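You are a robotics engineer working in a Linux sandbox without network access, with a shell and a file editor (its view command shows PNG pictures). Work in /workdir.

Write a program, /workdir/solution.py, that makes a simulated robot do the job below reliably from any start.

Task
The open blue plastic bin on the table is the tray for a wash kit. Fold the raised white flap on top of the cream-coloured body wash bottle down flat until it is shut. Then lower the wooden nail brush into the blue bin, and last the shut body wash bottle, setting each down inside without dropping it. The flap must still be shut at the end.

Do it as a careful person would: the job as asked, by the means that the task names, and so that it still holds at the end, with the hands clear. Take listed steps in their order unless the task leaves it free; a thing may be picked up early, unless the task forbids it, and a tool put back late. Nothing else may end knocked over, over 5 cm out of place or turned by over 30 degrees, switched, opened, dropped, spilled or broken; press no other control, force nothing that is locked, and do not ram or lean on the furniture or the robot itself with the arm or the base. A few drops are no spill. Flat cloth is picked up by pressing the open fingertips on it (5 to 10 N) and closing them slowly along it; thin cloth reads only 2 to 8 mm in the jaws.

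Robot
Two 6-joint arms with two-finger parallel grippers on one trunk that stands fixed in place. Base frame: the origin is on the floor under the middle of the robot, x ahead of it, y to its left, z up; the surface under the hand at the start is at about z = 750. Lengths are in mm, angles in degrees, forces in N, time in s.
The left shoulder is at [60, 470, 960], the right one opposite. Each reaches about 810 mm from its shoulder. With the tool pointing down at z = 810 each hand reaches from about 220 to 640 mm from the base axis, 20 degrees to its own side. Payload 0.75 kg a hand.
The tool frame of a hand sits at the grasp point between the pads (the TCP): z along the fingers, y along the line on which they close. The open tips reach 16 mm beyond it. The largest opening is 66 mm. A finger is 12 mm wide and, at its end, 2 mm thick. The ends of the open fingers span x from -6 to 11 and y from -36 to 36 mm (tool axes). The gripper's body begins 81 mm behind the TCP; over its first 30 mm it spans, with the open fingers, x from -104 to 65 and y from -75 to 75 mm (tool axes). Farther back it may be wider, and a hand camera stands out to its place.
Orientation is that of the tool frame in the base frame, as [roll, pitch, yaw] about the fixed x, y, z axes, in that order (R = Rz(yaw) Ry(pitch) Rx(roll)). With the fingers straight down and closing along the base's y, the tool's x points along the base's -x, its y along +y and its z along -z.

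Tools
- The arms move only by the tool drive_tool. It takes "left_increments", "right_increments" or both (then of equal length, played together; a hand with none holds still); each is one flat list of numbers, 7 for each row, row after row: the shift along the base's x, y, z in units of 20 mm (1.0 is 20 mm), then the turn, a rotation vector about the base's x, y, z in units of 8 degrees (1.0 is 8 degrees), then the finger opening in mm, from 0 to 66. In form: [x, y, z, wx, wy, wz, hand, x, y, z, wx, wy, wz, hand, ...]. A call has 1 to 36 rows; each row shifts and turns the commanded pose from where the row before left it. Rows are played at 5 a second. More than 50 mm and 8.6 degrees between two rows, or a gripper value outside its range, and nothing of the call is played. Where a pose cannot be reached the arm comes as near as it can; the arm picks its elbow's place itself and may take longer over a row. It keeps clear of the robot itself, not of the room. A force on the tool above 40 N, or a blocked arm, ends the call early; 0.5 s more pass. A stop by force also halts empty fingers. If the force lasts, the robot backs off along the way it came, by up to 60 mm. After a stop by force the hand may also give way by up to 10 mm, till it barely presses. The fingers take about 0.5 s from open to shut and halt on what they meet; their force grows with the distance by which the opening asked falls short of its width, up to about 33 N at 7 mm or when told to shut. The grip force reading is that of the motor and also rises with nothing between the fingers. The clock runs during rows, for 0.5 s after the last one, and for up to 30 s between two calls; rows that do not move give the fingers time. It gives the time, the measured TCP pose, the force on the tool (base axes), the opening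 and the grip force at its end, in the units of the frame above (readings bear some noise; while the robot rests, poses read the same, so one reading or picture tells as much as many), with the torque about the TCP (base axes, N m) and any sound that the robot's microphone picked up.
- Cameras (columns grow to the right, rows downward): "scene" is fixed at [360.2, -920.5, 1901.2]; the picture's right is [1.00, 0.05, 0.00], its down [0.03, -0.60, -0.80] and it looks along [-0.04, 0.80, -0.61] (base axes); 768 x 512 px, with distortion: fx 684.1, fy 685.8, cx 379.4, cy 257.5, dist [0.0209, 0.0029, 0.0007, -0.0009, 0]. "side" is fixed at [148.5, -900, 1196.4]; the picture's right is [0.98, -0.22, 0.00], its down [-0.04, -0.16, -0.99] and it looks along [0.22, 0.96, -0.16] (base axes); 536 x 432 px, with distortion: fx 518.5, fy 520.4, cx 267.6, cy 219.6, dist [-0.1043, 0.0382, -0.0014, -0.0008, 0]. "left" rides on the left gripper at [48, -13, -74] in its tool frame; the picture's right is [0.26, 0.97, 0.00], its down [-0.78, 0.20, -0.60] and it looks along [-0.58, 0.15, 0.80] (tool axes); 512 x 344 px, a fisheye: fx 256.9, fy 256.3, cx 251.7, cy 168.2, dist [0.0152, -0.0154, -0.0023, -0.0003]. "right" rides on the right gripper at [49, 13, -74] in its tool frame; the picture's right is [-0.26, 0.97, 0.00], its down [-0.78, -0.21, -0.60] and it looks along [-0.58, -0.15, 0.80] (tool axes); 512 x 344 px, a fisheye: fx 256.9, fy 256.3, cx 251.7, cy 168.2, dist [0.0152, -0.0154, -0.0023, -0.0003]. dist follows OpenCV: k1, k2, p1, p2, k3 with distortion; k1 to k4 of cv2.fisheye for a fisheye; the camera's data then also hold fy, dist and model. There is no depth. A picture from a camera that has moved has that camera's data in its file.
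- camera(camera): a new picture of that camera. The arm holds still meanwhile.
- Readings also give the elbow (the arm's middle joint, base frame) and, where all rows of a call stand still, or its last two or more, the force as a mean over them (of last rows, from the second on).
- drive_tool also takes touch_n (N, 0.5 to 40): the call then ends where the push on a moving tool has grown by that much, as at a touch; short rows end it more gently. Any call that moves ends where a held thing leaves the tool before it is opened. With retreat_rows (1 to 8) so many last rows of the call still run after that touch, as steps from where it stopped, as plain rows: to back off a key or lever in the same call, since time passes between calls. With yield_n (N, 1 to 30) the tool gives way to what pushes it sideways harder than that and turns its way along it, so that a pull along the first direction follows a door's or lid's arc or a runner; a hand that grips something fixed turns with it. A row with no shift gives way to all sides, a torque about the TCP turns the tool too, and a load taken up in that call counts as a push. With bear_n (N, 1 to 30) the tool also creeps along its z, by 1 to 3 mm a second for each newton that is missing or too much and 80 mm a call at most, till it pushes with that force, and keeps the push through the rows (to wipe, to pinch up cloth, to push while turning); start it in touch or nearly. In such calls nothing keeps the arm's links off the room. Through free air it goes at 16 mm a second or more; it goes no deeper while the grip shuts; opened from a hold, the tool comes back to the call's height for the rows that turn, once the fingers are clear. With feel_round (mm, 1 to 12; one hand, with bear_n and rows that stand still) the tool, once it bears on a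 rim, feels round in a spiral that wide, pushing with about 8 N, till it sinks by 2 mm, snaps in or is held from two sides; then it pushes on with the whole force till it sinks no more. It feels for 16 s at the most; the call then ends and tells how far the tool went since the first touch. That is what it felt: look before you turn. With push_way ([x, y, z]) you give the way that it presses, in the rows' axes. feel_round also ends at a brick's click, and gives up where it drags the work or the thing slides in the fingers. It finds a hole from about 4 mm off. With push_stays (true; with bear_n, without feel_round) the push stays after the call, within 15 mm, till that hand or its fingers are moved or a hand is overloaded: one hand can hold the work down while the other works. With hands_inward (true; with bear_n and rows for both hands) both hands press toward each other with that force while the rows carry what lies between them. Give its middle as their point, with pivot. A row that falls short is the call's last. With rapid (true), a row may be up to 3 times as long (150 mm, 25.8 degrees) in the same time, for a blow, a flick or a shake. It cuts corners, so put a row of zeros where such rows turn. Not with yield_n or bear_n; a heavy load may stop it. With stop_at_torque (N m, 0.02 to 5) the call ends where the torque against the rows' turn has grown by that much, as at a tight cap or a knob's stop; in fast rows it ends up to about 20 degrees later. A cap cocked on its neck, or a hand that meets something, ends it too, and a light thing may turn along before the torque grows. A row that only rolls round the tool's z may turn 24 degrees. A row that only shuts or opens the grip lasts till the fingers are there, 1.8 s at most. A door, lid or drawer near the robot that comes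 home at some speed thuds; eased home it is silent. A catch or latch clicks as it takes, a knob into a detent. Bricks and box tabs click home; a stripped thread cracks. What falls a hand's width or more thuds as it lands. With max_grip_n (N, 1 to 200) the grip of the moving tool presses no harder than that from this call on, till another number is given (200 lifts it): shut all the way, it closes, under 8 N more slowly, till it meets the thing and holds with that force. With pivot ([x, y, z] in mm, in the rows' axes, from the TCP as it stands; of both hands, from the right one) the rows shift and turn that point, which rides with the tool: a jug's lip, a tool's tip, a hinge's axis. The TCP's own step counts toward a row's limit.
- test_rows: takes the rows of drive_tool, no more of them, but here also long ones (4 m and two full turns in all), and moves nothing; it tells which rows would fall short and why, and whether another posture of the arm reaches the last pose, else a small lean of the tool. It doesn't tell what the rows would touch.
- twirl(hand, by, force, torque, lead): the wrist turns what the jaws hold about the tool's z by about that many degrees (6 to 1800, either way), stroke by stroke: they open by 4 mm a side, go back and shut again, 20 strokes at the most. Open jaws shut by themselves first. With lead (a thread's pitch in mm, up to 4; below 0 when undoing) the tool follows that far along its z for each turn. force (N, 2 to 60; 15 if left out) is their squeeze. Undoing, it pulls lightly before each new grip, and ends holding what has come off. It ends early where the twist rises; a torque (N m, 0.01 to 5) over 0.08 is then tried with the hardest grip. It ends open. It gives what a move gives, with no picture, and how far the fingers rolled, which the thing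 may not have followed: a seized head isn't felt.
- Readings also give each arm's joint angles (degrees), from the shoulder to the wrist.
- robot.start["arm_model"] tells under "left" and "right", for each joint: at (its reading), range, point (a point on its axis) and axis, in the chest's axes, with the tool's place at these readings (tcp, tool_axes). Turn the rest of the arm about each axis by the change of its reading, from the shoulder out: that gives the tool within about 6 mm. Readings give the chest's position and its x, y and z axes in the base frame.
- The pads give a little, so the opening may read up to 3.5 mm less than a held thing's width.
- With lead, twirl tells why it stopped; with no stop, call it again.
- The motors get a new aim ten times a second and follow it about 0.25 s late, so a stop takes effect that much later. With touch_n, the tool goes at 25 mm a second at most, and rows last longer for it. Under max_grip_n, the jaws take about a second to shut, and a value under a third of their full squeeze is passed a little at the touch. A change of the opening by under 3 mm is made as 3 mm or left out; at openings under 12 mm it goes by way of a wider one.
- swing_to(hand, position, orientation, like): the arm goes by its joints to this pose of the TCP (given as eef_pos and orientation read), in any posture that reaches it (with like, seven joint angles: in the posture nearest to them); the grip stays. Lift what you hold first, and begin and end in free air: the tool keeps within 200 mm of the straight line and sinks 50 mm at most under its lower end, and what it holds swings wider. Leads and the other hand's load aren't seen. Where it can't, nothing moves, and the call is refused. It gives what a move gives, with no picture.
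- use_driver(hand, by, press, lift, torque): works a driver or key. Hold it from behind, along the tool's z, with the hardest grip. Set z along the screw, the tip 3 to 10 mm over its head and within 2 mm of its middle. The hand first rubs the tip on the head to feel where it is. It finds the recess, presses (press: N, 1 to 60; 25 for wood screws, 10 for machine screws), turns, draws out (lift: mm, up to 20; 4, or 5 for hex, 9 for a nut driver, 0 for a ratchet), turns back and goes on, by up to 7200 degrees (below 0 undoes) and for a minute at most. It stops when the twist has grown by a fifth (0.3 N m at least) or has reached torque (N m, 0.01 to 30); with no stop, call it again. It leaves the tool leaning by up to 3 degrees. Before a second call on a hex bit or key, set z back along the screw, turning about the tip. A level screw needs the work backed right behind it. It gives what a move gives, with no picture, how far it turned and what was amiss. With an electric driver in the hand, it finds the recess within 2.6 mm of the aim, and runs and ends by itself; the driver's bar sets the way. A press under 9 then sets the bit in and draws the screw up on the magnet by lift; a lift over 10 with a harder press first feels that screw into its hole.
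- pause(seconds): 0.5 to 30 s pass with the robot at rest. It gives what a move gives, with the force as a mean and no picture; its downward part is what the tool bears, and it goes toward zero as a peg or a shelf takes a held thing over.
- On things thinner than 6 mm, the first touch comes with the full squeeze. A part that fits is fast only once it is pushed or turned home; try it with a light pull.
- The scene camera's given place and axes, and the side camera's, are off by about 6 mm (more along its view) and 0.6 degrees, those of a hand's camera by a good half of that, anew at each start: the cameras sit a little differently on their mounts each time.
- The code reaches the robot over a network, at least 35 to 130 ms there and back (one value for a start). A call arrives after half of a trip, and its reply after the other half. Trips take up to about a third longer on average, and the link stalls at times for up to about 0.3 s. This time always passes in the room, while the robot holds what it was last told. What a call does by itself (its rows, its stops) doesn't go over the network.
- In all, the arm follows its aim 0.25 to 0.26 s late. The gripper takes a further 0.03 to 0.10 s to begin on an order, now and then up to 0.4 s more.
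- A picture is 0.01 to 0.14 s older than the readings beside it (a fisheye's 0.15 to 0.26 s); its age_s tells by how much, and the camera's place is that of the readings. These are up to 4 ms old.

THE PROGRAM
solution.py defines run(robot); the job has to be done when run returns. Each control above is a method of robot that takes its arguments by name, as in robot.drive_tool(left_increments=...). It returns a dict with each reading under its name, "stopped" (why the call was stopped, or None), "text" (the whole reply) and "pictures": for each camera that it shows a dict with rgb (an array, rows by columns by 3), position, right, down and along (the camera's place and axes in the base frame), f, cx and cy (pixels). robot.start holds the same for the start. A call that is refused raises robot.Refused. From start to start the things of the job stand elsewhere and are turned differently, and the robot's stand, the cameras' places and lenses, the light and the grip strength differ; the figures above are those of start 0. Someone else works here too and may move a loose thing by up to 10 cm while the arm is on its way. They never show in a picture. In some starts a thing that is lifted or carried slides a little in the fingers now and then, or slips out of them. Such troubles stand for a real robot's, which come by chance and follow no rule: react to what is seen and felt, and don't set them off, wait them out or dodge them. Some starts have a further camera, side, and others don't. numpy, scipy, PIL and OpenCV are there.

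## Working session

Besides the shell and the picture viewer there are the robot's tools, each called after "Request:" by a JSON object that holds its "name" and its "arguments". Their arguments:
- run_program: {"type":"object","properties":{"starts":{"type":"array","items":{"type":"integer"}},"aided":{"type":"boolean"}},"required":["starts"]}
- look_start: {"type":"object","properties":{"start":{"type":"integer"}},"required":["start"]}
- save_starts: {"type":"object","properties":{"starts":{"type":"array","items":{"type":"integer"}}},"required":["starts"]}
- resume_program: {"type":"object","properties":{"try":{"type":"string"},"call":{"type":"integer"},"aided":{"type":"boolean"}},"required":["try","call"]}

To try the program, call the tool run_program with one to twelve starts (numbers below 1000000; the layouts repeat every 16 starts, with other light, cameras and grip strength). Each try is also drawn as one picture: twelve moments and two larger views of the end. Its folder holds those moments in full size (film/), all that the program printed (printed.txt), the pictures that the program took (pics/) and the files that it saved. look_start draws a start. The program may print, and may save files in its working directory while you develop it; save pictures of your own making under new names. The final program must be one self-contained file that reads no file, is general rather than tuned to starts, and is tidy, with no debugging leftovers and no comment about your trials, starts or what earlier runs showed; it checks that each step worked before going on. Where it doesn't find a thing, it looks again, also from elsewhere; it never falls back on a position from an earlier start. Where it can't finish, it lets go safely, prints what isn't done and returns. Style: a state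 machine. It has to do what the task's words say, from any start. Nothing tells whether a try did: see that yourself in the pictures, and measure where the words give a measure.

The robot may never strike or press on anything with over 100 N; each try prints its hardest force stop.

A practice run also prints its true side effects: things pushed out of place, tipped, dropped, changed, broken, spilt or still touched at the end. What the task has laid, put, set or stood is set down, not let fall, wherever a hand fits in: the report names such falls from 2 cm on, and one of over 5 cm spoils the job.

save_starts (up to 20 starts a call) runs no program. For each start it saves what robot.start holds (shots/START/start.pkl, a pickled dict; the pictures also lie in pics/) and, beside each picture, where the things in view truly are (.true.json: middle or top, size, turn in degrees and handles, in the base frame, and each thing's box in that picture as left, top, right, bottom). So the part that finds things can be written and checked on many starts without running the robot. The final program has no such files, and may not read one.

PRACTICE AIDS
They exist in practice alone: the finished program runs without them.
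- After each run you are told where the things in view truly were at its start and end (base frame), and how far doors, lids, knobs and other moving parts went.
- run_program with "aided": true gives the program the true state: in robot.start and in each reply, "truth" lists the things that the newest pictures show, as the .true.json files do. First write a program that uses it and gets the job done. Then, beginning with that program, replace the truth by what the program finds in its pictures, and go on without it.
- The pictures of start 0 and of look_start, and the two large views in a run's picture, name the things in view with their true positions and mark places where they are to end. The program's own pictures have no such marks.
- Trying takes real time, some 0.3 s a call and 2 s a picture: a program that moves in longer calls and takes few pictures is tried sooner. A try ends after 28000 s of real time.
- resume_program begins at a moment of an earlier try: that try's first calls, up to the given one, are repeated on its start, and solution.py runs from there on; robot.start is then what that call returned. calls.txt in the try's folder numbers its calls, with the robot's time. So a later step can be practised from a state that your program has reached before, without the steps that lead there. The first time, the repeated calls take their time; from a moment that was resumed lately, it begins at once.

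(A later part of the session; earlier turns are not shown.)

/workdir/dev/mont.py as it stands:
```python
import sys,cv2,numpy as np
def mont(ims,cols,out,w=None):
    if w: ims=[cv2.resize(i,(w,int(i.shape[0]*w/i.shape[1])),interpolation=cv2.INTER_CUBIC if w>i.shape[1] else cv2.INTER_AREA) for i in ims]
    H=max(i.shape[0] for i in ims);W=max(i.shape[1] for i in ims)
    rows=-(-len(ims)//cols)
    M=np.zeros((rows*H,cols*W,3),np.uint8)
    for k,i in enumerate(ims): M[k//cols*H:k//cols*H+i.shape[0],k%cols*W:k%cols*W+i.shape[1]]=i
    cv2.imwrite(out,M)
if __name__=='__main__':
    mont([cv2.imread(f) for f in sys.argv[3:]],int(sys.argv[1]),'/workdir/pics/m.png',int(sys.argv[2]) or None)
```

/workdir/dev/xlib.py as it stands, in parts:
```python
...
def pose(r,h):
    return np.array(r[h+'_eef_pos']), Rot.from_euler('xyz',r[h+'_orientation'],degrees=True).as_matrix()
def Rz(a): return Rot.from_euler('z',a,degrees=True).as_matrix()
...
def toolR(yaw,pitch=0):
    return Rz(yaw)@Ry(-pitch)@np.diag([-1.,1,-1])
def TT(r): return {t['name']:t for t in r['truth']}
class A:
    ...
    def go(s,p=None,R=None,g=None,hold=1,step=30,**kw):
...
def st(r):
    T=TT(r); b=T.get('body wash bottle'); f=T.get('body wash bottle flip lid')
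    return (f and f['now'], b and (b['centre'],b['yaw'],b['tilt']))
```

Request:
{"name": "run_program", "arguments": {"starts": [14], "aided": true}}

```text
start 14: the program ran to its end; ended at 36 s after 53 calls; force stops 0; side effects: none; picture: runs/003_start14/film.png
truly, at the start (base frame, mm): body wash bottle flip lid middle [276.0, 140.0, 944.0], turned to 110.0 degrees (shut 0.0, open 150.0); nail brush middle [524.0, -30.0, 767.0], turned -3.0 degrees; bottle bin middle [329.0, 328.0, 812.0], turned 103.0 degrees; body wash bottle middle [306.0, 141.0, 838.0], turned 91.0 degrees; kitchen scale tare button middle [504.0, -515.0, 769.0], slid to -0.0 (shut 0.0, open 2.0); bottle cap middle [550.0, -280.0, 831.0], turned -85.0 degrees; kitchen scale middle [590.0, -460.0, 759.0], turned -90.0 degrees; medium travel bottle middle [550.0, -280.0, 793.0], turned -85.0 degrees; bottle cap middle [640.0, -285.0, 831.0], turned -95.0 degrees; medium travel bottle middle [640.0, -285.0, 793.0], turned -95.0 degrees; jar lid middle [477.0, -150.0, 779.0], turned 0.0 degrees; mixing cup middle [735.0, -395.0, 800.0], turned 0.0 degrees; white spray button middle [649.0, 496.0, 859.0], slid to -0.0 (shut 0.0, open 5.0); travel jar middle [477.0, -150.0, 766.0], turned 0.0 degrees; spray top middle [649.0, 496.0, 803.0], turned -25.0 degrees
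truly, at the end (base frame, mm): body wash bottle flip lid middle [515.0, 155.0, 804.0], turned to 124.8 degrees (shut 0.0, open 150.0); nail brush middle [524.0, -30.0, 767.0], turned -3.0 degrees; bottle bin middle [329.0, 328.0, 812.0], turned 103.0 degrees; body wash bottle middle [412.0, 147.0, 771.0], turned 93.0 degrees; kitchen scale tare button middle [504.0, -515.0, 769.0], slid to -0.0 (shut 0.0, open 2.0); bottle cap middle [550.0, -280.0, 831.0], turned -85.0 degrees; kitchen scale middle [590.0, -460.0, 759.0], turned -90.0 degrees; medium travel bottle middle [550.0, -280.0, 793.0], turned -85.0 degrees; bottle cap middle [640.0, -285.0, 831.0], turned -95.0 degrees; medium travel bottle middle [640.0, -285.0, 793.0], turned -95.0 degrees; jar lid middle [477.0, -150.0, 779.0], turned 0.0 degrees; travel jar middle [477.0, -150.0, 766.0], turned 0.0 degrees; mixing cup middle [735.0, -395.0, 800.0], turned 0.0 degrees
truly, parts that move: body wash bottle flip lid turns from 0 (shut) to 150 (open) degrees: 110 at the start, 108.9 to 127.5 on the way, 124.8 at the end; kitchen scale tare button slides from 0 (shut) to 2 (open) mm: -0 at the start, -0 to -0 on the way, -0 at the end; white spray button slides from 0 (shut) to 5 (open) mm: -0 at the start, -0 to -0 on the way, -0 at the end
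 91.0, 11))
t 16.1 cmd [296.  140.8 968. ] err [-4.   1.7  1.2] [ 0.2 -0.3 -0.1] [-9.9, 11.7, -3.5] 0.0 None []
    10 (124.8, ([324.0, 141.0, 839.0], 91.0, 12))
t 17.3 cmd [301.  140.9 968. ] err [-3.5  1.7  0.6] [ 0.3 -0.2 -0.1] [-8.8, 11.7, -4.1] 0.0 None []
    5 (127.5, ([386.0, 146.0, 811.0], 92.0, 58))
t 18.5 cmd [306. 141. 968.] err [-3.6  2.2  1.1] [ 0.3 -0.3 -0.2] [-9.6, 10.8, -3.0] 0.0 None []
    0 (124.8, ([412.0, 147.0, 771.0], 93.0, 90))
t 19.7 cmd [311.  141.1 968. ] err [-3.   2.2  0.4] [ 0.3 -0.2 -0.1] [-9.7, 11.6, -4.4] 0.0 None []
    -5 (124.8, ([412.0, 147.0, 771.0], 93.0, 90))
t 21.1 cmd [ 311.   141.1 1000. ] err [-2.3  1.3 -8.2] [ 1.1  0.4 -0.1] [-3.4, 5.0, -7.0] 0.0 None []
    (124.8, ([412.0, 147.0, 771.0], 93.0, 90))
t 22.3 cmd [311.  141.1 975. ] err [-1.  -0.2  3.6] [ 0.1 -0.4 -0.1] [1.0, -2.1, 5.0] 0.0 None []
t 23.3 cmd [311.  141.1 965. ] err [-1.3  0.5  3.5] [ 0.  -0.5 -0.1] [1.5, -1.6, 6.1] 0.0 None []
    965 (124.8, ([412.0, 147.0, 771.0], 93.0, 90))
t 24.5 cmd [311.  141.1 961. ] err [-0.9  0.1  4.1] [ 0.  -0.5 -0.1] [0.2, -0.4, 6.3] 0.0 None []
    961 (124.8, ([412.0, 147.0, 771.0], 93.0, 90))
t 25.7 cmd [311.  141.1 957. ] err [-0.4 -0.4  3.9] [ 0.  -0.5 -0.1] [0.7, -0.5, 6.0] 0.0 None []
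    957 (124.8, ([412.0, 147.0, 771.0], 93.0, 90))
t 26.9 cmd [311.  141.1 953. ] err [-0.3 -0.6  3.7] [-0.1 -0.5 -0.1] [0.0, -1.1, 6.2] 0.0 None []
    953 (124.8, ([412.0, 147.0, 771.0], 93.0, 90))
t 28.0 cmd [311.  141.1 949. ] err [-0.5  0.   3.8] [ 0.  -0.5 -0.1] [0.3, -1.4, 5.9] 0.0 None []
    949 (124.8, ([412.0, 147.0, 771.0], 93.0, 90))
t 29.2 cmd [311.  141.1 945. ] err [-0.6  0.1  4.8] [ 0.  -0.5 -0.1] [0.5, -0.6, 6.1] 0.0 None []
    945 (124.8, ([412.0, 147.0, 771.0], 93.0, 90))
t 30.4 cmd [311.  141.1 941. ] err [-1.1  0.8  3.5] [-0.1 -0.5 -0.1] [2.2, -1.1, 5.2] 0.0 None []
    941 (124.8, ([412.0, 147.0, 771.0], 93.0, 90))
t 31.6 cmd [311.  141.1 937. ] err [-1.2  0.8  3.7] [ 0.  -0.5 -0.1] [1.3, -1.5, 6.3] 0.0 None []
    937 (124.8, ([412.0, 147.0, 771.0], 93.0, 90))
t 32.8 cmd [311.  141.1 933. ] err [-0.6  0.3  3.2] [ 0.  -0.5 -0.1] [0.6, -1.0, 5.7] 0.0 None []
    933 (124.8, ([412.0, 147.0, 771.0], 93.0, 90))
t 34.0 cmd [311.  141.1 929. ] err [-1.1  0.8  4.1] [ 0.  -0.5 -0.1] [0.9, -0.1, 6.3] 0.0 None []
    929 (124.8, ([412.0, 147.0, 771.0], 93.0, 90))
t 35.8 cmd [ 311.   141.1 1020. ] err [  1.1  -2.4 -12.2] [ 1.9  0.9 -0.1] [1.0, -0.2, -7.1] 0.0 None []
    929 (124.8, ([412.0, 147.0, 771.0], 93.0, 90))
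```

```bash
cd /workdir/runs/003_start14; head -24 printed.txt | cut -c1-200; cd pics; ls | grep side.png | head -12 | tr '\n' ' '; python3 - <<'EOF'
import cv2,glob,sys
sys.path.insert(0,'/workdir/dev')
from mont import mont
fs=sorted(glob.glob('*_side.png'))[1:11]
im=cv2.imread(fs[0]); print(im.shape)
import json
t=json.load(open('/workdir/shots/14/pics/000_side.true.json'))['things']
b=[x['box'] for x in t if x['name']=='body wash bottle'][0]
cx=(b[0]+b[2])//2
mont([cv2.imread(f)[max(0,b[1]-90):b[3]+10,max(0,cx-60):cx+60] for f in fs],5,'/workdir/pics/m.png',260)
EOF
```

```text
t 2.4 cmd [ 241.   139.9 1040. ] err [-2.8  4.4 -0.5] [ 0.6 -0.1 -0.2] [-5.5, 12.3, -4.5] 0.0 None []
t 4.3 cmd [241.  139.9 968. ] err [-0.8  0.   2.2] [-0.1 -0.5 -0.2] [0.4, -0.8, 7.0] 0.0 None []
t 5.3 cmd [251. 140. 968.] err [-3.4  1.1 -0.2] [ 0.2 -0.3 -0.2] [-7.0, 10.9, -3.2] 0.0 None []
    55 (110.0, ([306.0, 141.0, 838.0], 91.0, 0))
t 6.5 cmd [256.  140.1 968. ] err [-2.9  1.9 -0.1] [ 0.3 -0.3 -0.1] [-7.8, 10.8, -3.2] 0.0 None []
    50 (110.0, ([306.0, 141.0, 838.0], 91.0, 0))
t 7.7 cmd [261.  140.2 968. ] err [-3.2  1.1 -0.5] [ 0.3 -0.3 -0.2] [-8.2, 11.2, -2.5] 0.0 None []
    45 (110.0, ([306.0, 141.0, 838.0], 91.0, 0))
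t 8.9 cmd [266.  140.3 968. ] err [-3.2  1.5  0.9] [ 0.2 -0.3 -0.2] [-7.7, 11.7, -2.8] 0.0 None []
    40 (108.9, ([308.0, 141.0, 838.0], 91.0, 1))
t 10.1 cmd [271.  140.4 968. ] err [-3.2  1.7  1.2] [ 0.2 -0.3 -0.2] [-8.3, 11.4, -2.9] 0.0 None []
    35 (109.6, ([310.0, 141.0, 838.0], 91.0, 3))
t 11.3 cmd [276.  140.5 968. ] err [-2.7  1.8  1.3] [ 0.2 -0.3 -0.2] [-8.3, 11.0, -2.3] 0.0 None []
    30 (114.1, ([314.0, 141.0, 839.0], 91.0, 5))
t 12.5 cmd [281.  140.6 968. ] err [-1.8  1.8  1. ] [ 0.2 -0.3 -0.1] [-8.3, 10.4, -3.1] 0.0 None []
    25 (118.9, ([317.0, 141.0, 839.0], 91.0, 7))
t 13.7 cmd [286.  140.7 968. ] err [-2.9  1.1  0.4] [ 0.2 -0.3 -0.1] [-9.2, 11.5, -3.7] 0.0 None []
    20 (122.0, ([320.0, 141.0, 839.0], 91.0, 9))
t 14.9 cmd [291.  140.7 968. ] err [-3.3  1.2  0.5] [ 0.2 -0.3 -0.2] [-9.3, 11.0, -3.7] 0.0 None []
    15 (124.8, ([322.0, 141.0, 839.0], 91.0, 11))
t 16.1 cmd [296.  140.8 968. ] err [-4.   1.7  1.2] [ 0.2 -0.3 -0.1] [-9.9, 11.7, -3.5] 0.0 None []
    10 (124.8, ([324.0, 141.0, 839.0], 91.0, 12))
t 17.3 cmd [301.  140.9 968. ] err [-3.5  1.7  0.6] [ 0.3 -0.2 -0.1] [-8.8, 11.7, -4.1] 0.0 None []
    5 (127.5, ([386.0, 146.0, 811.0], 92.0, 58))
000_side.png 005_side.png 007_side.png 009_side.png 011_side.png 013_side.png 016_side.png 018_side.png 020_side.png 022_side.png 024_side.png 027_side.png (432, 536, 3)
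```

View /workdir/pics/m.png

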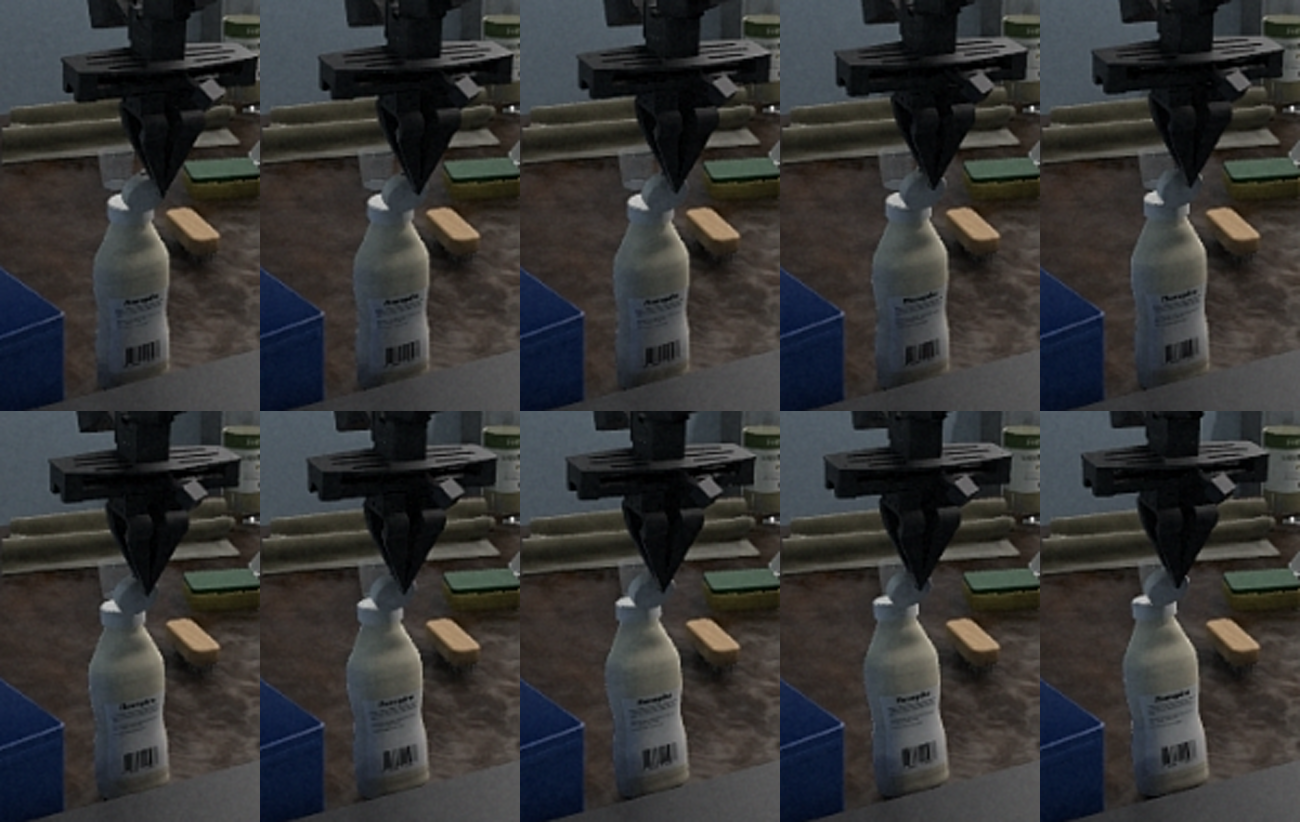

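```bash
cd /workdir && cat > solution.py <<'EOF'
import sys; sys.path.insert(0,'/workdir/dev')
from xlib import *
def run(robot):
    T=TT(robot.start); a=A(robot,'left'); a.quiet=True
    b=T['body wash bottle']; c=np.array(b['centre']); yaw=b['yaw']
    back=Rz(yaw)@[0,1,0]
    def P(s,z): return np.array([*(c+back*s)[:2],z])
    ty=(yaw+55+90)%180-90-55
    R=toolR(ty)
    a.go(P(25,1040),R,g=66); a.go(P(25,960),step=15)
    for s in range(22,-24,-3):
        r=a.go(P(s,960+min(22-s,24)*0.4)); t0=st(r); r=robot.camera(camera='scene'); print(s,t0[0],st(r))
        if st(r)[1][2]>5: break
    a.go(P(s+15,970),step=5)
    a.go(P(s+15,1020));r=robot.camera(camera='scene'); print('   ',st(r))
EOF
```

```text
(no output)
```

Request:
{"name": "run_program", "arguments": {"starts": [14,3], "aided": true}}

```text
start 14: the program ran to its end; ended at 28 s after 37 calls; force stops 0; side effects: none; picture: runs/004_start14/film.png
truly, at the start (base frame, mm): body wash bottle flip lid middle [276.0, 140.0, 944.0], turned to 110.0 degrees (shut 0.0, open 150.0); nail brush middle [524.0, -30.0, 767.0], turned -3.0 degrees; bottle bin middle [329.0, 328.0, 812.0], turned 103.0 degrees; body wash bottle middle [306.0, 141.0, 838.0], turned 91.0 degrees; kitchen scale tare button middle [504.0, -515.0, 769.0], slid to -0.0 (shut 0.0, open 2.0); bottle cap middle [550.0, -280.0, 831.0], turned -85.0 degrees; kitchen scale middle [590.0, -460.0, 759.0], turned -90.0 degrees; medium travel bottle middle [550.0, -280.0, 793.0], turned -85.0 degrees; bottle cap middle [640.0, -285.0, 831.0], turned -95.0 degrees; medium travel bottle middle [640.0, -285.0, 793.0], turned -95.0 degrees; jar lid middle [477.0, -150.0, 779.0], turned 0.0 degrees; mixing cup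 middle [735.0, -395.0, 800.0], turned 0.0 degrees; white spray button middle [649.0, 496.0, 859.0], slid to -0.0 (shut 0.0, open 5.0); travel jar middle [477.0, -150.0, 766.0], turned 0.0 degrees; spray top middle [649.0, 496.0, 803.0], turned -25.0 degrees
truly, at the end (base frame, mm): body wash bottle flip lid middle [296.0, 141.0, 945.0], turned to 51.9 degrees (shut 0.0, open 150.0); nail brush middle [524.0, -30.0, 767.0], turned -3.0 degrees; bottle bin middle [329.0, 328.0, 812.0], turned 103.0 degrees; body wash bottle middle [306.0, 141.0, 838.0], turned 91.0 degrees; kitchen scale tare button middle [504.0, -515.0, 769.0], slid to -0.0 (shut 0.0, open 2.0); bottle cap middle [550.0, -280.0, 831.0], turned -85.0 degrees; kitchen scale middle [590.0, -460.0, 759.0], turned -90.0 degrees; medium travel bottle middle [550.0, -280.0, 793.0], turned -85.0 degrees; bottle cap middle [640.0, -285.0, 831.0], turned -95.0 degrees; medium travel bottle middle [640.0, -285.0, 793.0], turned -95.0 degrees; jar lid middle [477.0, -150.0, 779.0], turned 0.0 degrees; travel jar middle [477.0, -150.0, 766.0], turned 0.0 degrees; mixing cup middle [735.0, -395.0, 800.0], turned 0.0 degrees
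truly, parts that move: body wash bottle flip lid turns from 0 (shut) to 150 (open) degrees: 110 at the start, 51.9 to 110 on the way, 51.9 at the end; kitchen scale tare button slides from 0 (shut) to 2 (open) mm: -0 at the start, -0 to -0 on the way, -0 at the end; white spray button slides from 0 (shut) to 5 (open) mm: -0 at the start, -0 to -0 on the way, -0 at the end
22 110.0 (110.0, ([306.0, 141.0, 838.0], 91.0, 0))
19 110.0 (110.0, ([306.0, 141.0, 838.0], 91.0, 0))
16 110.0 (110.0, ([306.0, 141.0, 838.0], 91.0, 0))
13 110.0 (110.0, ([306.0, 141.0, 838.0], 91.0, 0))
10 110.0 (110.0, ([306.0, 141.0, 838.0], 91.0, 0))
7 110.0 (109.9, ([306.0, 141.0, 838.0], 91.0, 0))
4 104.8 (104.7, ([306.0, 141.0, 838.0], 91.0, 0))
1 100.6 (100.5, ([306.0, 141.0, 838.0], 91.0, 0))
-2 95.4 (95.3, ([306.0, 141.0, 838.0], 91.0, 0))
-5 91.8 (91.8, ([306.0, 141.0, 838.0], 91.0, 0))
-8 85.2 (85.1, ([306.0, 141.0, 838.0], 91.0, 0))
-11 78.4 (78.3, ([306.0, 141.0, 838.0], 91.0, 0))
-14 71.5 (71.5, ([306.0, 141.0, 838.0], 91.0, 0))
-17 65.1 (65.1, ([306.0, 141.0, 838.0], 91.0, 0))
-20 58.8 (58.8, ([306.0, 141.0, 838.0], 91.0, 0))
-23 52.0 (52.0, ([306.0, 141.0, 838.0], 91.0, 0))
    (51.9, ([306.0, 141.0, 838.0], 91.0, 0))

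start 3: the program ran to its end; ended at 27 s after 37 calls; force stops 0; side effects: none; picture: runs/004_start3/film.png
truly, at the start (base frame, mm): body wash bottle flip lid middle [357.0, 91.0, 944.0], turned to 110.0 degrees (shut 0.0, open 150.0); nail brush middle [520.0, 76.0, 767.0], turned 172.0 degrees; bottle bin middle [462.0, 305.0, 812.0], turned 172.0 degrees; body wash bottle middle [378.0, 70.0, 838.0], turned 45.0 degrees; kitchen scale tare button middle [454.0, -515.0, 769.0], slid to -0.0 (shut 0.0, open 2.0); bottle cap middle [500.0, -280.0, 831.0], turned -85.0 degrees; kitchen scale middle [540.0, -460.0, 759.0], turned -90.0 degrees; medium travel bottle middle [500.0, -280.0, 793.0], turned -85.0 degrees; bottle cap middle [590.0, -285.0, 831.0], turned -95.0 degrees; medium travel bottle middle [590.0, -285.0, 793.0], turned -95.0 degrees; white spray button middle [599.0, 496.0, 859.0], slid to -0.0 (shut 0.0, open 5.0); spray hood middle [599.0, 496.0, 856.0], turned -25.0 degrees; mixing cup middle [685.0, -395.0, 800.0], turned 0.0 degrees; spray top middle [599.0, 496.0, 803.0], turned -25.0 degrees; blue spray button middle [661.0, 486.0, 874.0], slid to -0.0 (shut 0.0, open 5.0); spray top middle [661.0, 486.0, 811.0], turned 20.0 degrees
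truly, at the end (base frame, mm): body wash bottle flip lid middle [367.0, 81.0, 946.0], turned to 69.0 degrees (shut 0.0, open 150.0); nail brush middle [520.0, 76.0, 767.0], turned 172.0 degrees; bottle bin middle [462.0, 305.0, 812.0], turned 172.0 degrees; body wash bottle middle [378.0, 70.0, 838.0], turned 45.0 degrees; kitchen scale tare button middle [454.0, -515.0, 769.0], slid to -0.0 (shut 0.0, open 2.0); bottle cap middle [500.0, -280.0, 831.0], turned -85.0 degrees; jar lid middle [490.0, -93.0, 779.0], turned 0.0 degrees; kitchen scale middle [540.0, -460.0, 759.0], turned -90.0 degrees; travel jar middle [490.0, -93.0, 766.0], turned 0.0 degrees; medium travel bottle middle [500.0, -280.0, 793.0], turned -85.0 degrees; bottle cap middle [590.0, -285.0, 831.0], turned -95.0 degrees; medium travel bottle middle [590.0, -285.0, 793.0], turned -95.0 degrees; mixing cup middle [685.0, -395.0, 800.0], turned 0.0 degrees; sponge middle [620.0, -150.0, 766.0]; dosing cup middle [695.0, -30.0, 774.0], turned -70.0 degrees; funnel middle [695.0, -270.0, 787.0], turned 110.0 degrees
truly, parts that move: body wash bottle flip lid turns from 0 (shut) to 150 (open) degrees: 110 at the start, 69 to 110 on the way, 69 at the end; kitchen scale tare button slides from 0 (shut) to 2 (open) mm: -0 at the start, -0 to -0 on the way, -0 at the end; white spray button slides from 0 (shut) to 5 (open) mm: -0 at the start, -0 to -0 on the way, -0 at the end; blue spray button slides from 0 (shut) to 5 (open) mm: -0 at the start, -0 to -0 on the way, -0 at the end
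22 110.0 (110.0, ([378.0, 70.0, 838.0], 45.0, 0))
19 110.0 (110.0, ([378.0, 70.0, 838.0], 45.0, 0))
16 110.0 (110.0, ([378.0, 70.0, 838.0], 45.0, 0))
13 110.0 (110.0, ([378.0, 70.0, 838.0], 45.0, 0))
10 110.0 (110.0, ([378.0, 70.0, 838.0], 45.0, 0))
7 110.0 (110.0, ([378.0, 70.0, 838.0], 45.0, 0))
4 110.0 (110.0, ([378.0, 70.0, 838.0], 45.0, 0))
1 109.8 (109.6, ([378.0, 70.0, 838.0], 45.0, 0))
-2 104.0 (104.0, ([378.0, 70.0, 838.0], 45.0, 0))
-5 99.5 (99.5, ([378.0, 70.0, 838.0], 45.0, 0))
-8 94.6 (94.6, ([378.0, 70.0, 838.0], 45.0, 0))
-11 88.9 (88.9, ([378.0, 70.0, 838.0], 45.0, 0))
-14 83.7 (83.6, ([378.0, 70.0, 838.0], 45.0, 0))
-17 79.2 (79.2, ([378.0, 70.0, 838.0], 45.0, 0))
-20 73.2 (73.2, ([378.0, 70.0, 838.0], 45.0, 0))
-23 69.1 (69.1, ([378.0, 70.0, 838.0], 45.0, 0))
    (69.0, ([378.0, 70.0, 838.0], 45.0, 0))
```

```bash
cd /workdir && cat > solution.py <<'EOF'
import sys; sys.path.insert(0,'/workdir/dev')
from xlib import *
def run(robot):
    T=TT(robot.start); a=A(robot,'left'); a.quiet=True
    b=T['body wash bottle']; c=np.array(b['centre']); yaw=b['yaw']
    back=Rz(yaw)@[0,1,0]
    def P(s,z): return np.array([*(c+back*s)[:2],z])
    ty=(yaw+55+90)%180-90-55
    R=toolR(ty)
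    a.go(P(25,1040),R,g=66); a.go(P(25,960),step=15)
    for s,z in [(10,962),(-2,967),(-12,969),(-20,968),(-27,965),(-33,961),(-37,956)]:
        r=a.go(P(s,z),step=4); print(s,z,st(r))
    a.go(P(-30,1000)); a.go(P(-3,1000),g=0); a.go(P(-3,975),step=5); a.quiet=False
    for z in range(965,925,-3):
        r=a.go(P(-3,z),hold=2); print('     ',st(r),r['left_mean force'])
    a.go(P(-3,1020),g=66);r=robot.camera(camera='left'); print('   ',st(r)); print(TT(r)['body wash bottle flip lid'])
    r=robot.camera(camera='side')
EOF
```

```text
(no output)
```

Request:
{"name": "run_program", "arguments": {"starts": [14,3], "aided": true}}

```text
start 14: the program ran to its end; ended at 39 s after 29 calls; force stops 0; side effects: shower gel is still touched; picture: runs/005_start14/film.png
truly, at the start (base frame, mm): body wash bottle flip lid middle [276.0, 140.0, 944.0], turned to 110.0 degrees (shut 0.0, open 150.0); nail brush middle [524.0, -30.0, 767.0], turned -3.0 degrees; bottle bin middle [329.0, 328.0, 812.0], turned 103.0 degrees; body wash bottle middle [306.0, 141.0, 838.0], turned 91.0 degrees; kitchen scale tare button middle [504.0, -515.0, 769.0], slid to -0.0 (shut 0.0, open 2.0); bottle cap middle [550.0, -280.0, 831.0], turned -85.0 degrees; kitchen scale middle [590.0, -460.0, 759.0], turned -90.0 degrees; medium travel bottle middle [550.0, -280.0, 793.0], turned -85.0 degrees; bottle cap middle [640.0, -285.0, 831.0], turned -95.0 degrees; medium travel bottle middle [640.0, -285.0, 793.0], turned -95.0 degrees; jar lid middle [477.0, -150.0, 779.0], turned 0.0 degrees; mixing cup middle [735.0, -395.0, 800.0], turned 0.0 degrees; white spray button middle [649.0, 496.0, 859.0], slid to -0.0 (shut 0.0, open 5.0); travel jar middle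 [477.0, -150.0, 766.0], turned 0.0 degrees; spray top middle [649.0, 496.0, 803.0], turned -25.0 degrees
truly, at the end (base frame, mm): body wash bottle flip lid middle [155.0, 142.0, 870.0], turned to -0.0 degrees (shut 0.0, open 150.0); nail brush middle [524.0, -30.0, 767.0], turned -3.0 degrees; bottle bin middle [329.0, 328.0, 812.0], turned 103.0 degrees; body wash bottle middle [230.0, 141.0, 815.0], turned 90.0 degrees; kitchen scale tare button middle [504.0, -515.0, 769.0], slid to -0.0 (shut 0.0, open 2.0); bottle cap middle [550.0, -280.0, 831.0], turned -85.0 degrees; kitchen scale middle [590.0, -460.0, 759.0], turned -90.0 degrees; medium travel bottle middle [550.0, -280.0, 793.0], turned -85.0 degrees; bottle cap middle [640.0, -285.0, 831.0], turned -95.0 degrees; medium travel bottle middle [640.0, -285.0, 793.0], turned -95.0 degrees; jar lid middle [477.0, -150.0, 779.0], turned 0.0 degrees; travel jar middle [477.0, -150.0, 766.0], turned 0.0 degrees; mixing cup middle [735.0, -395.0, 800.0], turned 0.0 degrees
truly, parts that move: body wash bottle flip lid turns from 0 (shut) to 150 (open) degrees: 110 at the start, -0 to 110 on the way, -0 at the end; kitchen scale tare button slides from 0 (shut) to 2 (open) mm: -0 at the start, -0 to -0 on the way, -0 at the end; white spray button slides from 0 (shut) to 5 (open) mm: -0 at the start, -0 to -0 on the way, -0 at the end
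rr [-1.4  0.9 -0.8] [0.2 1.  0.2] [3.6, -5.3, 4.9] 0.0 None []
      (9.5, ([306.0, 141.0, 838.0], 91.0, 0)) [3.64, -4.94, 4.4]
t 23.3 cmd [309.  141.1 959. ] err [-1.2  0.7  0.1] [-0.   0.9  0.3] [2.9, -4.3, 4.7] 0.0 None []
      (9.5, ([306.0, 141.0, 838.0], 91.0, 0)) [3.05, -4.23, 4.43]
t 24.5 cmd [309.  141.1 956. ] err [-1.6  1.5 -0.1] [-0.   0.9  0.3] [0.1, -0.1, 3.0] 0.0 None []
      (9.5, ([306.0, 141.0, 838.0], 91.0, 0)) [2.16, -3.22, 4.71]
t 25.8 cmd [309.  141.1 953. ] err [-1.4  1.   1.7] [-0.2  0.7  0.3] [2.0, -2.9, 4.8] 0.0 None []
      (7.7, ([306.0, 141.0, 838.0], 91.0, 0)) [1.82, -1.89, 5.32]
t 27.0 cmd [309.  141.1 950. ] err [-1.1  0.9  3.4] [-0.4  0.6  0.3] [2.5, -3.5, 10.7] 0.0 None []
      (4.9, ([306.0, 141.0, 838.0], 91.0, 0)) [2.26, -3.68, 9.07]
t 28.3 cmd [309.  141.1 947. ] err [0.  0.2 6.2] [-0.6  0.3  0.2] [5.1, -6.3, 14.8] 0.0 None []
      (4.4, ([307.0, 141.0, 838.0], 91.0, 0)) [4.9, -6.41, 14.27]
t 29.5 cmd [309.  141.1 944. ] err [ 1.2 -0.2  9.1] [-0.8 -0.   0.2] [5.1, -4.7, 17.7] 0.0 None []
      (4.1, ([307.0, 140.0, 838.0], 91.0, 1)) [4.69, -5.49, 18.05]
t 30.8 cmd [309.  141.1 941. ] err [ 2.9 -0.8 12.2] [-1.1 -0.3  0.2] [7.1, -6.4, 20.6] 0.0 None []
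      (3.9, ([308.0, 140.0, 838.0], 91.0, 1)) [5.98, -6.42, 21.08]
t 32.0 cmd [309.  141.1 938. ] err [ 3.1 -0.8 15.1] [-1.5 -0.6  0.2] [5.3, -6.2, 24.3] 0.0 None []
      (3.7, ([308.0, 140.0, 838.0], 91.0, 1)) [6.4, -5.71, 24.19]
t 33.2 cmd [309.  141.1 935. ] err [ 3.2 -0.8 18. ] [-1.7 -0.8  0.2] [6.4, -4.7, 26.2] 0.0 None []
      (3.5, ([308.0, 140.0, 838.0], 91.0, 1)) [6.75, -5.77, 26.34]
t 34.5 cmd [309.  141.1 932. ] err [ 2.8 -0.4 19.3] [-1.9 -1.   0.2] [7.0, -5.5, 28.9] 0.0 None ['heard: click']
      (-0.0, ([308.0, 140.0, 838.0], 91.0, 1)) [6.57, -5.57, 29.34]
t 35.7 cmd [309.  141.1 929. ] err [ 3.9 -1.  22.4] [-2.2 -1.4  0.2] [6.8, -6.9, 32.8] 0.0 None []
      (-0.0, ([308.0, 140.0, 838.0], 91.0, 2)) [6.68, -6.69, 32.85]
t 37.0 cmd [309.  141.1 926. ] err [ 4.8 -1.8 25.4] [-2.5 -1.7  0.2] [7.1, -7.1, 35.6] 0.0 None []
      (-0.0, ([309.0, 139.0, 838.0], 91.0, 2)) [7.66, -6.93, 36.13]
t 38.6 cmd [ 309.   141.1 1020. ] err [  0.    0.8 -12.7] [1.3 1.8 0.1] [-0.3, -0.1, -8.4] 65.5 None []
    (-0.0, ([230.0, 141.0, 815.0], 90.0, 54))
{'name': 'body wash bottle flip lid', 'centre': [155.0, 142.0, 870.0], 'handles': [[170.0, 142.0, 885.0]], 'moves': 'turns', 'axis': [0.01, -1.0, 0.02], 'pivot': [146.0, 141.0, 851.0], 'now': -0.0, 'shut_open': [0.0, 150.0]}

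start 3: the program ran to its end; ended at 39 s after 29 calls; force stops 0; side effects: none; picture: runs/005_start3/film.png
truly, at the start (base frame, mm): body wash bottle flip lid middle [357.0, 91.0, 944.0], turned to 110.0 degrees (shut 0.0, open 150.0); nail brush middle [520.0, 76.0, 767.0], turned 172.0 degrees; bottle bin middle [462.0, 305.0, 812.0], turned 172.0 degrees; body wash bottle middle [378.0, 70.0, 838.0], turned 45.0 degrees; kitchen scale tare button middle [454.0, -515.0, 769.0], slid to -0.0 (shut 0.0, open 2.0); bottle cap middle [500.0, -280.0, 831.0], turned -85.0 degrees; kitchen scale middle [540.0, -460.0, 759.0], turned -90.0 degrees; medium travel bottle middle [500.0, -280.0, 793.0], turned -85.0 degrees; bottle cap middle [590.0, -285.0, 831.0], turned -95.0 degrees; medium travel bottle middle [590.0, -285.0, 793.0], turned -95.0 degrees; white spray button middle [599.0, 496.0, 859.0], slid to -0.0 (shut 0.0, open 5.0); spray hood middle [599.0, 496.0, 856.0], turned -25.0 degrees; mixing cup middle [685.0, -395.0, 800.0], turned 0.0 degrees; spray top middle [599.0, 496.0, 803.0], turned -25.0 degrees; blue spray button middle [661.0, 486.0, 874.0], slid to -0.0 (shut 0.0, open 5.0); spray top middle [661.0, 486.0, 811.0], turned 20.0 degrees
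truly, at the end (base frame, mm): body wash bottle flip lid middle [244.0, 210.0, 771.0], turned to 0.0 degrees (shut 0.0, open 150.0); nail brush middle [520.0, 76.0, 767.0], turned 172.0 degrees; bottle bin middle [462.0, 305.0, 812.0], turned 172.0 degrees; body wash bottle middle [308.0, 143.0, 771.0], turned 44.0 degrees; kitchen scale tare button middle [454.0, -515.0, 769.0], slid to -0.0 (shut 0.0, open 2.0); bottle cap middle [500.0, -280.0, 831.0], turned -85.0 degrees; kitchen scale middle [540.0, -460.0, 759.0], turned -90.0 degrees; jar lid middle [490.0, -93.0, 779.0], turned 0.0 degrees; travel jar middle [490.0, -93.0, 766.0], turned 0.0 degrees; medium travel bottle middle [500.0, -280.0, 793.0], turned -85.0 degrees; bottle cap middle [590.0, -285.0, 831.0], turned -95.0 degrees; medium travel bottle middle [590.0, -285.0, 793.0], turned -95.0 degrees; mixing cup middle [685.0, -395.0, 800.0], turned 0.0 degrees; sponge middle [620.0, -150.0, 766.0]; dosing cup middle [695.0, -30.0, 774.0], turned -70.0 degrees; funnel middle [695.0, -270.0, 787.0], turned 110.0 degrees
truly, parts that move: body wash bottle flip lid turns from 0 (shut) to 150 (open) degrees: 110 at the start, -0 to 110 on the way, 0 at the end; kitchen scale tare button slides from 0 (shut) to 2 (open) mm: -0 at the start, -0 to -0 on the way, -0 at the end; white spray button slides from 0 (shut) to 5 (open) mm: -0 at the start, -0 to -0 on the way, -0 at the end; blue spray button slides from 0 (shut) to 5 (open) mm: -0 at the start, -0 to -0 on the way, -0 at the end
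 1.5 -12.8] [1.6 2.1 0.3] [14.6, -17.5, 4.4] 0.0 None []
      (4.6, ([378.0, 70.0, 838.0], 45.0, 0)) [15.11, -18.09, 5.34]
t 24.1 cmd [380.1  67.9 959. ] err [  1.2   1.7 -10.1] [1.3 2.  0.3] [15.3, -17.7, 7.7] 0.0 None []
      (4.2, ([378.0, 70.0, 838.0], 45.0, 0)) [15.3, -17.85, 7.28]
t 25.3 cmd [380.1  67.9 956. ] err [ 1.3  1.5 -7.2] [1.  1.7 0.3] [13.5, -16.6, 7.8] 0.0 None []
      (3.9, ([378.0, 70.0, 838.0], 45.0, 0)) [14.27, -17.08, 8.42]
t 26.5 cmd [380.1  67.9 953. ] err [ 1.   1.9 -4.4] [0.8 1.6 0.3] [13.8, -15.4, 9.9] 0.0 None []
      (3.7, ([378.0, 70.0, 838.0], 45.0, 0)) [14.33, -15.41, 9.35]
t 27.6 cmd [380.1  67.9 950. ] err [ 1.1  1.6 -1.5] [0.6 1.3 0.3] [12.6, -14.5, 11.1] 0.0 None []
      (3.4, ([378.0, 70.0, 838.0], 45.0, 0)) [13.57, -14.8, 11.21]
t 28.8 cmd [380.1  67.9 947. ] err [1.3 1.4 0.7] [0.4 1.3 0.3] [13.6, -14.1, 11.9] 0.0 None ['heard: click']
      (0.2, ([378.0, 70.0, 838.0], 45.0, 0)) [12.45, -13.72, 12.34]
t 30.0 cmd [380.1  67.9 944. ] err [1.6 1.1 3.8] [0.1 1.  0.3] [11.3, -12.4, 14.1] 0.0 None []
      (0.1, ([378.0, 70.0, 838.0], 45.0, 0)) [12.3, -13.39, 14.68]
t 31.2 cmd [380.1  67.9 941. ] err [1.4 1.4 6.7] [-0.1  0.8  0.3] [11.1, -12.7, 16.6] 0.0 None []
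      (0.1, ([378.0, 70.0, 838.0], 45.0, 0)) [11.16, -13.47, 16.02]
t 32.4 cmd [380.1  67.9 938. ] err [2.1 0.5 9.7] [-0.4  0.6  0.3] [10.4, -12.1, 17.0] 0.0 None []
      (-0.0, ([378.0, 69.0, 838.0], 45.0, 0)) [11.11, -11.53, 17.93]
t 33.6 cmd [380.1  67.9 935. ] err [ 2.3  0.4 12.8] [-0.7  0.3  0.3] [11.0, -12.6, 19.1] 0.0 None []
      (-0.0, ([379.0, 69.0, 838.0], 45.0, 1)) [10.65, -12.29, 19.21]
t 34.8 cmd [380.1  67.9 932. ] err [ 2.2  0.4 15.7] [-0.8  0.1  0.3] [10.1, -10.8, 19.5] 0.0 None []
      (-0.0, ([379.0, 69.0, 838.0], 45.0, 1)) [10.42, -11.38, 20.57]
t 36.0 cmd [380.1  67.9 929. ] err [ 2.6  0.  18.8] [-1.3 -0.1  0.3] [6.0, -7.8, 21.9] 0.0 None []
      (-0.0, ([379.0, 69.0, 838.0], 45.0, 1)) [8.7, -9.33, 21.62]
t 37.2 cmd [380.1  67.9 926. ] err [ 3.4 -1.  21.8] [-1.6 -0.4  0.3] [9.2, -9.9, 24.0] 0.0 None []
      (-0.0, ([379.0, 69.0, 838.0], 45.0, 1)) [9.23, -10.36, 24.22]
t 38.8 cmd [ 380.1   67.9 1020. ] err [-0.7  2.1  0. ] [0.5 1.3 0.3] [-16.4, 19.7, -8.6] 66.0 None []
    (0.0, ([308.0, 143.0, 771.0], 44.0, 90))
{'name': 'body wash bottle flip lid', 'centre': [244.0, 210.0, 771.0], 'handles': [[247.0, 208.0, 792.0]], 'moves': 'turns', 'axis': [-0.72, -0.69, 0.04], 'pivot': [246.0, 207.0, 751.0], 'now': 0.0, 'shut_open': [0.0, 150.0]}
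```

```bash
cd /workdir/dev; cat > p1_geom.py <<'EOF'
import cv2
import numpy as np
from scipy.spatial.transform import Rotation

UP = np.array([0.0, 0.0, 1.0])


def unit(v):
    v = np.asarray(v, float)
    return v / np.maximum(np.linalg.norm(v, axis=-1, keepdims=True), 1e-9)


def turn(rotvec):
    """Rotation matrix of a rotation vector in degrees."""
    return Rotation.from_rotvec(np.asarray(rotvec, float), degrees=True).as_matrix()


def turn_of(matrix):
    """Rotation vector, in degrees, of a rotation matrix."""
    return Rotation.from_matrix(matrix).as_rotvec(degrees=True)


def spin(yaw):
    c, s = np.cos(np.radians(yaw)), np.sin(np.radians(yaw))
    return np.array([[c, -s, 0.0], [s, c, 0.0], [0.0, 0.0, 1.0]])


def wrap(angle, period=360.0):
    return (angle + period / 2) % period - period / 2


class Camera:
    """Lens model and pose of one picture; axes holds right, down and along as columns."""

    def __init__(self, picture):
        self.position = np.array(picture["position"], float)
        axes = np.column_stack([picture["right"], picture["down"], picture["along"]])
        self.axes = Rotation.from_matrix(axes).as_matrix()
        self.focal = np.array([picture["f"], picture.get("fy", picture["f"])], float)
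        self.centre = np.array([picture["cx"], picture["cy"]], float)
        self.dist = np.zeros(5)
        given = np.array(picture.get("dist", []), float)
        self.dist[:len(given)] = given
        self.fisheye = picture.get("model") == "fisheye"

    def project(self, points):
        """Pixels of base-frame points; points outside the lens's field land far off."""
        p = (np.asarray(points, float) - self.position) @ self.axes
        k = self.dist
        if self.fisheye:
            r = np.maximum(np.hypot(p[..., 0], p[..., 1]), 1e-9)
            t = np.minimum(np.arctan2(r, p[..., 2]), 1.6)
            s = t * t
            q = p[..., :2] * (t * (1 + s * (k[0] + s * (k[1] + s * (k[2] + s * k[3])))) / r)[..., None]
        else:
            q = p[..., :2] / np.maximum(p[..., 2:], 1.0)
            x, y = q[..., 0], q[..., 1]
            s = np.minimum(x * x + y * y, 1.5)
            g = 1 + s * (k[0] + s * (k[1] + s * k[4]))
            q = np.stack([x * g + 2 * k[2] * x * y + k[3] * (s + 2 * x * x),
                          y * g + 2 * k[3] * x * y + k[2] * (s + 2 * y * y)], -1)
        return np.clip(q * self.focal + self.centre, -4000, 4000)

    def rays(self, pixels):
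        """Unit directions, in the base frame, through the given pixels."""
        pixels = np.asarray(pixels, float).reshape(-1, 1, 2)
        matrix = np.array([[self.focal[0], 0, self.centre[0]], [0, self.focal[1], self.centre[1]], [0, 0, 1]])
        if self.fisheye:
            q = cv2.fisheye.undistortPoints(pixels, matrix, self.dist[:4])
        else:
            q = cv2.undistortPoints(pixels, matrix, self.dist)
        q = q.reshape(-1, 2)
        return unit(np.column_stack([q, np.ones(len(q))]) @ self.axes.T)

    def on_level(self, pixels, z):
        """Where the rays through the pixels meet the level plane at height z."""
        rays = self.rays(pixels)
        return self.position + rays * ((z - self.position[2]) / np.minimum(rays[:, 2], -1e-3))[:, None]
EOF
cat > ov0.py <<'EOF'
from p1_geom import *
import pickle,json
from mont import mont
def load(i,cam):
    s=pickle.load(open(f'../shots/{i}/start.pkl','rb')); p=s['pictures'][cam]
    T={t['name']:t for t in json.load(open(f'../shots/{i}/pics/000_{cam}.true.json'))['things']}
    return p,T
if __name__=='__main__':
  ims=[]
  for i,cam in [(9,'scene'),(12,'scene'),(3,'scene'),(11,'scene'),(7,'scene'),(12,'side')]:
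    p,T=load(i,cam); c=Camera(p); b=T['bottle bin']
    l,tp,r,bt=b['box']; H=max(bt-tp,r-l)*1.1; cx,cy=(l+r)/2,(tp+bt)/2; s=500/H
    M=np.array([[s,0,250-s*cx],[0,s,250-s*cy]])
    im=cv2.warpAffine(p['rgb'][...,::-1],M,(500,500),flags=cv2.INTER_CUBIC)
    im=np.clip(255*(im/255.)**0.7,0,255).astype(np.uint8)
    P=np.array([[x,y,z] for x in(-75,75) for y in(-117.5,117.5) for z in(0,125)])@spin(b['yaw']).T+[*b['centre'][:2],750]
    for q in c.project(P)@M[:,:2].T+M[:,2]: cv2.circle(im,tuple(int(v) for v in q),2,(0,255,255),-1)
    ims.append(im)
  mont(ims,3,'../pics/m.png')
EOF
python3 ov0.py
```

```text
(no output)
```

View /workdir/pics/m.png

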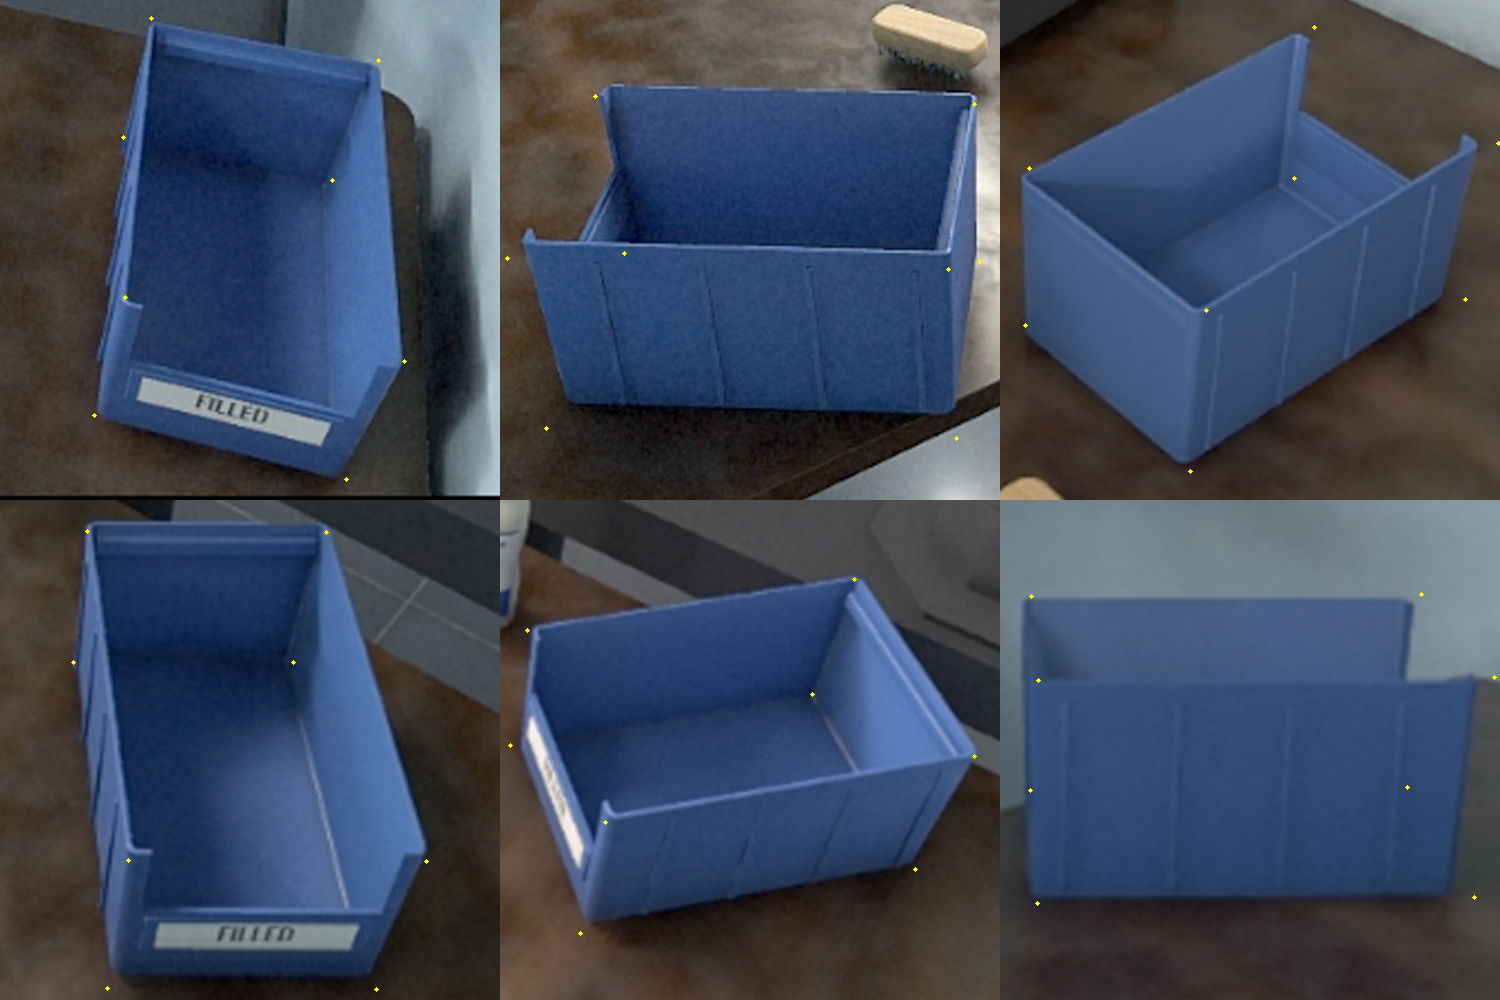

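```bash
cd /workdir/dev; cat > ov1.py <<'EOF'
from ov0 import *
from xlib import pose
def rectify(p,origin,ax,ay,xr,yr,s,grid=10,gamma=0.5):
    c=Camera(p)
    X,Y=np.meshgrid(np.arange(xr[0],xr[1],1/s),np.arange(yr[1],yr[0],-1/s))
    q=c.project(origin+X[...,None]*ax+Y[...,None]*ay).astype(np.float32)
    im=cv2.remap(p['rgb'][...,::-1].copy(),q[...,0],q[...,1],cv2.INTER_CUBIC)
    im=np.clip(255*(im/255.)**gamma,0,255).astype(np.uint8)
    for x in range(xr[0],xr[1],grid):
        for y in range(yr[0],yr[1],grid):
            cv2.circle(im,(int((x-xr[0])*s),int((yr[1]-y)*s)),1,(0,0,255) if x%50==0 or y%50==0 else (0,255,255),-1)
    for x in range(xr[0],xr[1],grid):
        if x%50==0: cv2.putText(im,str(x),(int((x-xr[0])*s),12),0,0.45,(0,255,0))
    for y in range(yr[0],yr[1],grid):
        if y%50==0: cv2.putText(im,str(y),(0,int((yr[1]-y)*s)),0,0.45,(0,255,0))
    return im
if __name__=='__main__':
  best=[]
  for i in range(20):
    s=pickle.load(open(f'../shots/{i}/start.pkl','rb'))
    for cam in('side','scene'):
      for h in('left','right'):
        p=s['pictures'][cam]; t,R=pose(s,h); c=Camera(p)
        q=c.project(np.array([t,t-R[:,2]*200]))
        if (q<0).any() or (q[:,0]>p['rgb'].shape[1]).any() or (q[:,1]>p['rgb'].shape[0]).any(): continue
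        v=t-R[:,2]*80-c.position; d=np.linalg.norm(v); v=R.T@v/d
        best.append((i,cam,h,d/p['f'],v))
  ims=[]
  for k in(1,0):
    for i,cam,h,res,v in sorted(best,key=lambda b:-abs(b[4][k]))[:3]:
        print(i,cam,h,res,v)
        s=pickle.load(open(f'../shots/{i}/start.pkl','rb')); t,R=pose(s,h)
        ims.append(rectify(s['pictures'][cam],t,R[:,1-k],-R[:,2],(-130,120),(-30,220),2))
  mont(ims,3,'../pics/m.png')
EOF
python3 ov1.py
```

```text
0 side left 2.683555595317575 [-0.14546697  0.98900634 -0.02656725]
18 side left 1.8296110621948325 [0.17153421 0.98064934 0.09435508]
12 side left 2.1650660104975628 [0.29151784 0.95641157 0.01715383]
13 side right 1.536807945880148 [ 0.99323937 -0.10626093  0.04673506]
3 side right 2.394856302943482 [ 0.99067253 -0.08073744  0.10976981]
5 side left 1.7368782805144083 [-0.98319002  0.05674574  0.17354338]
```

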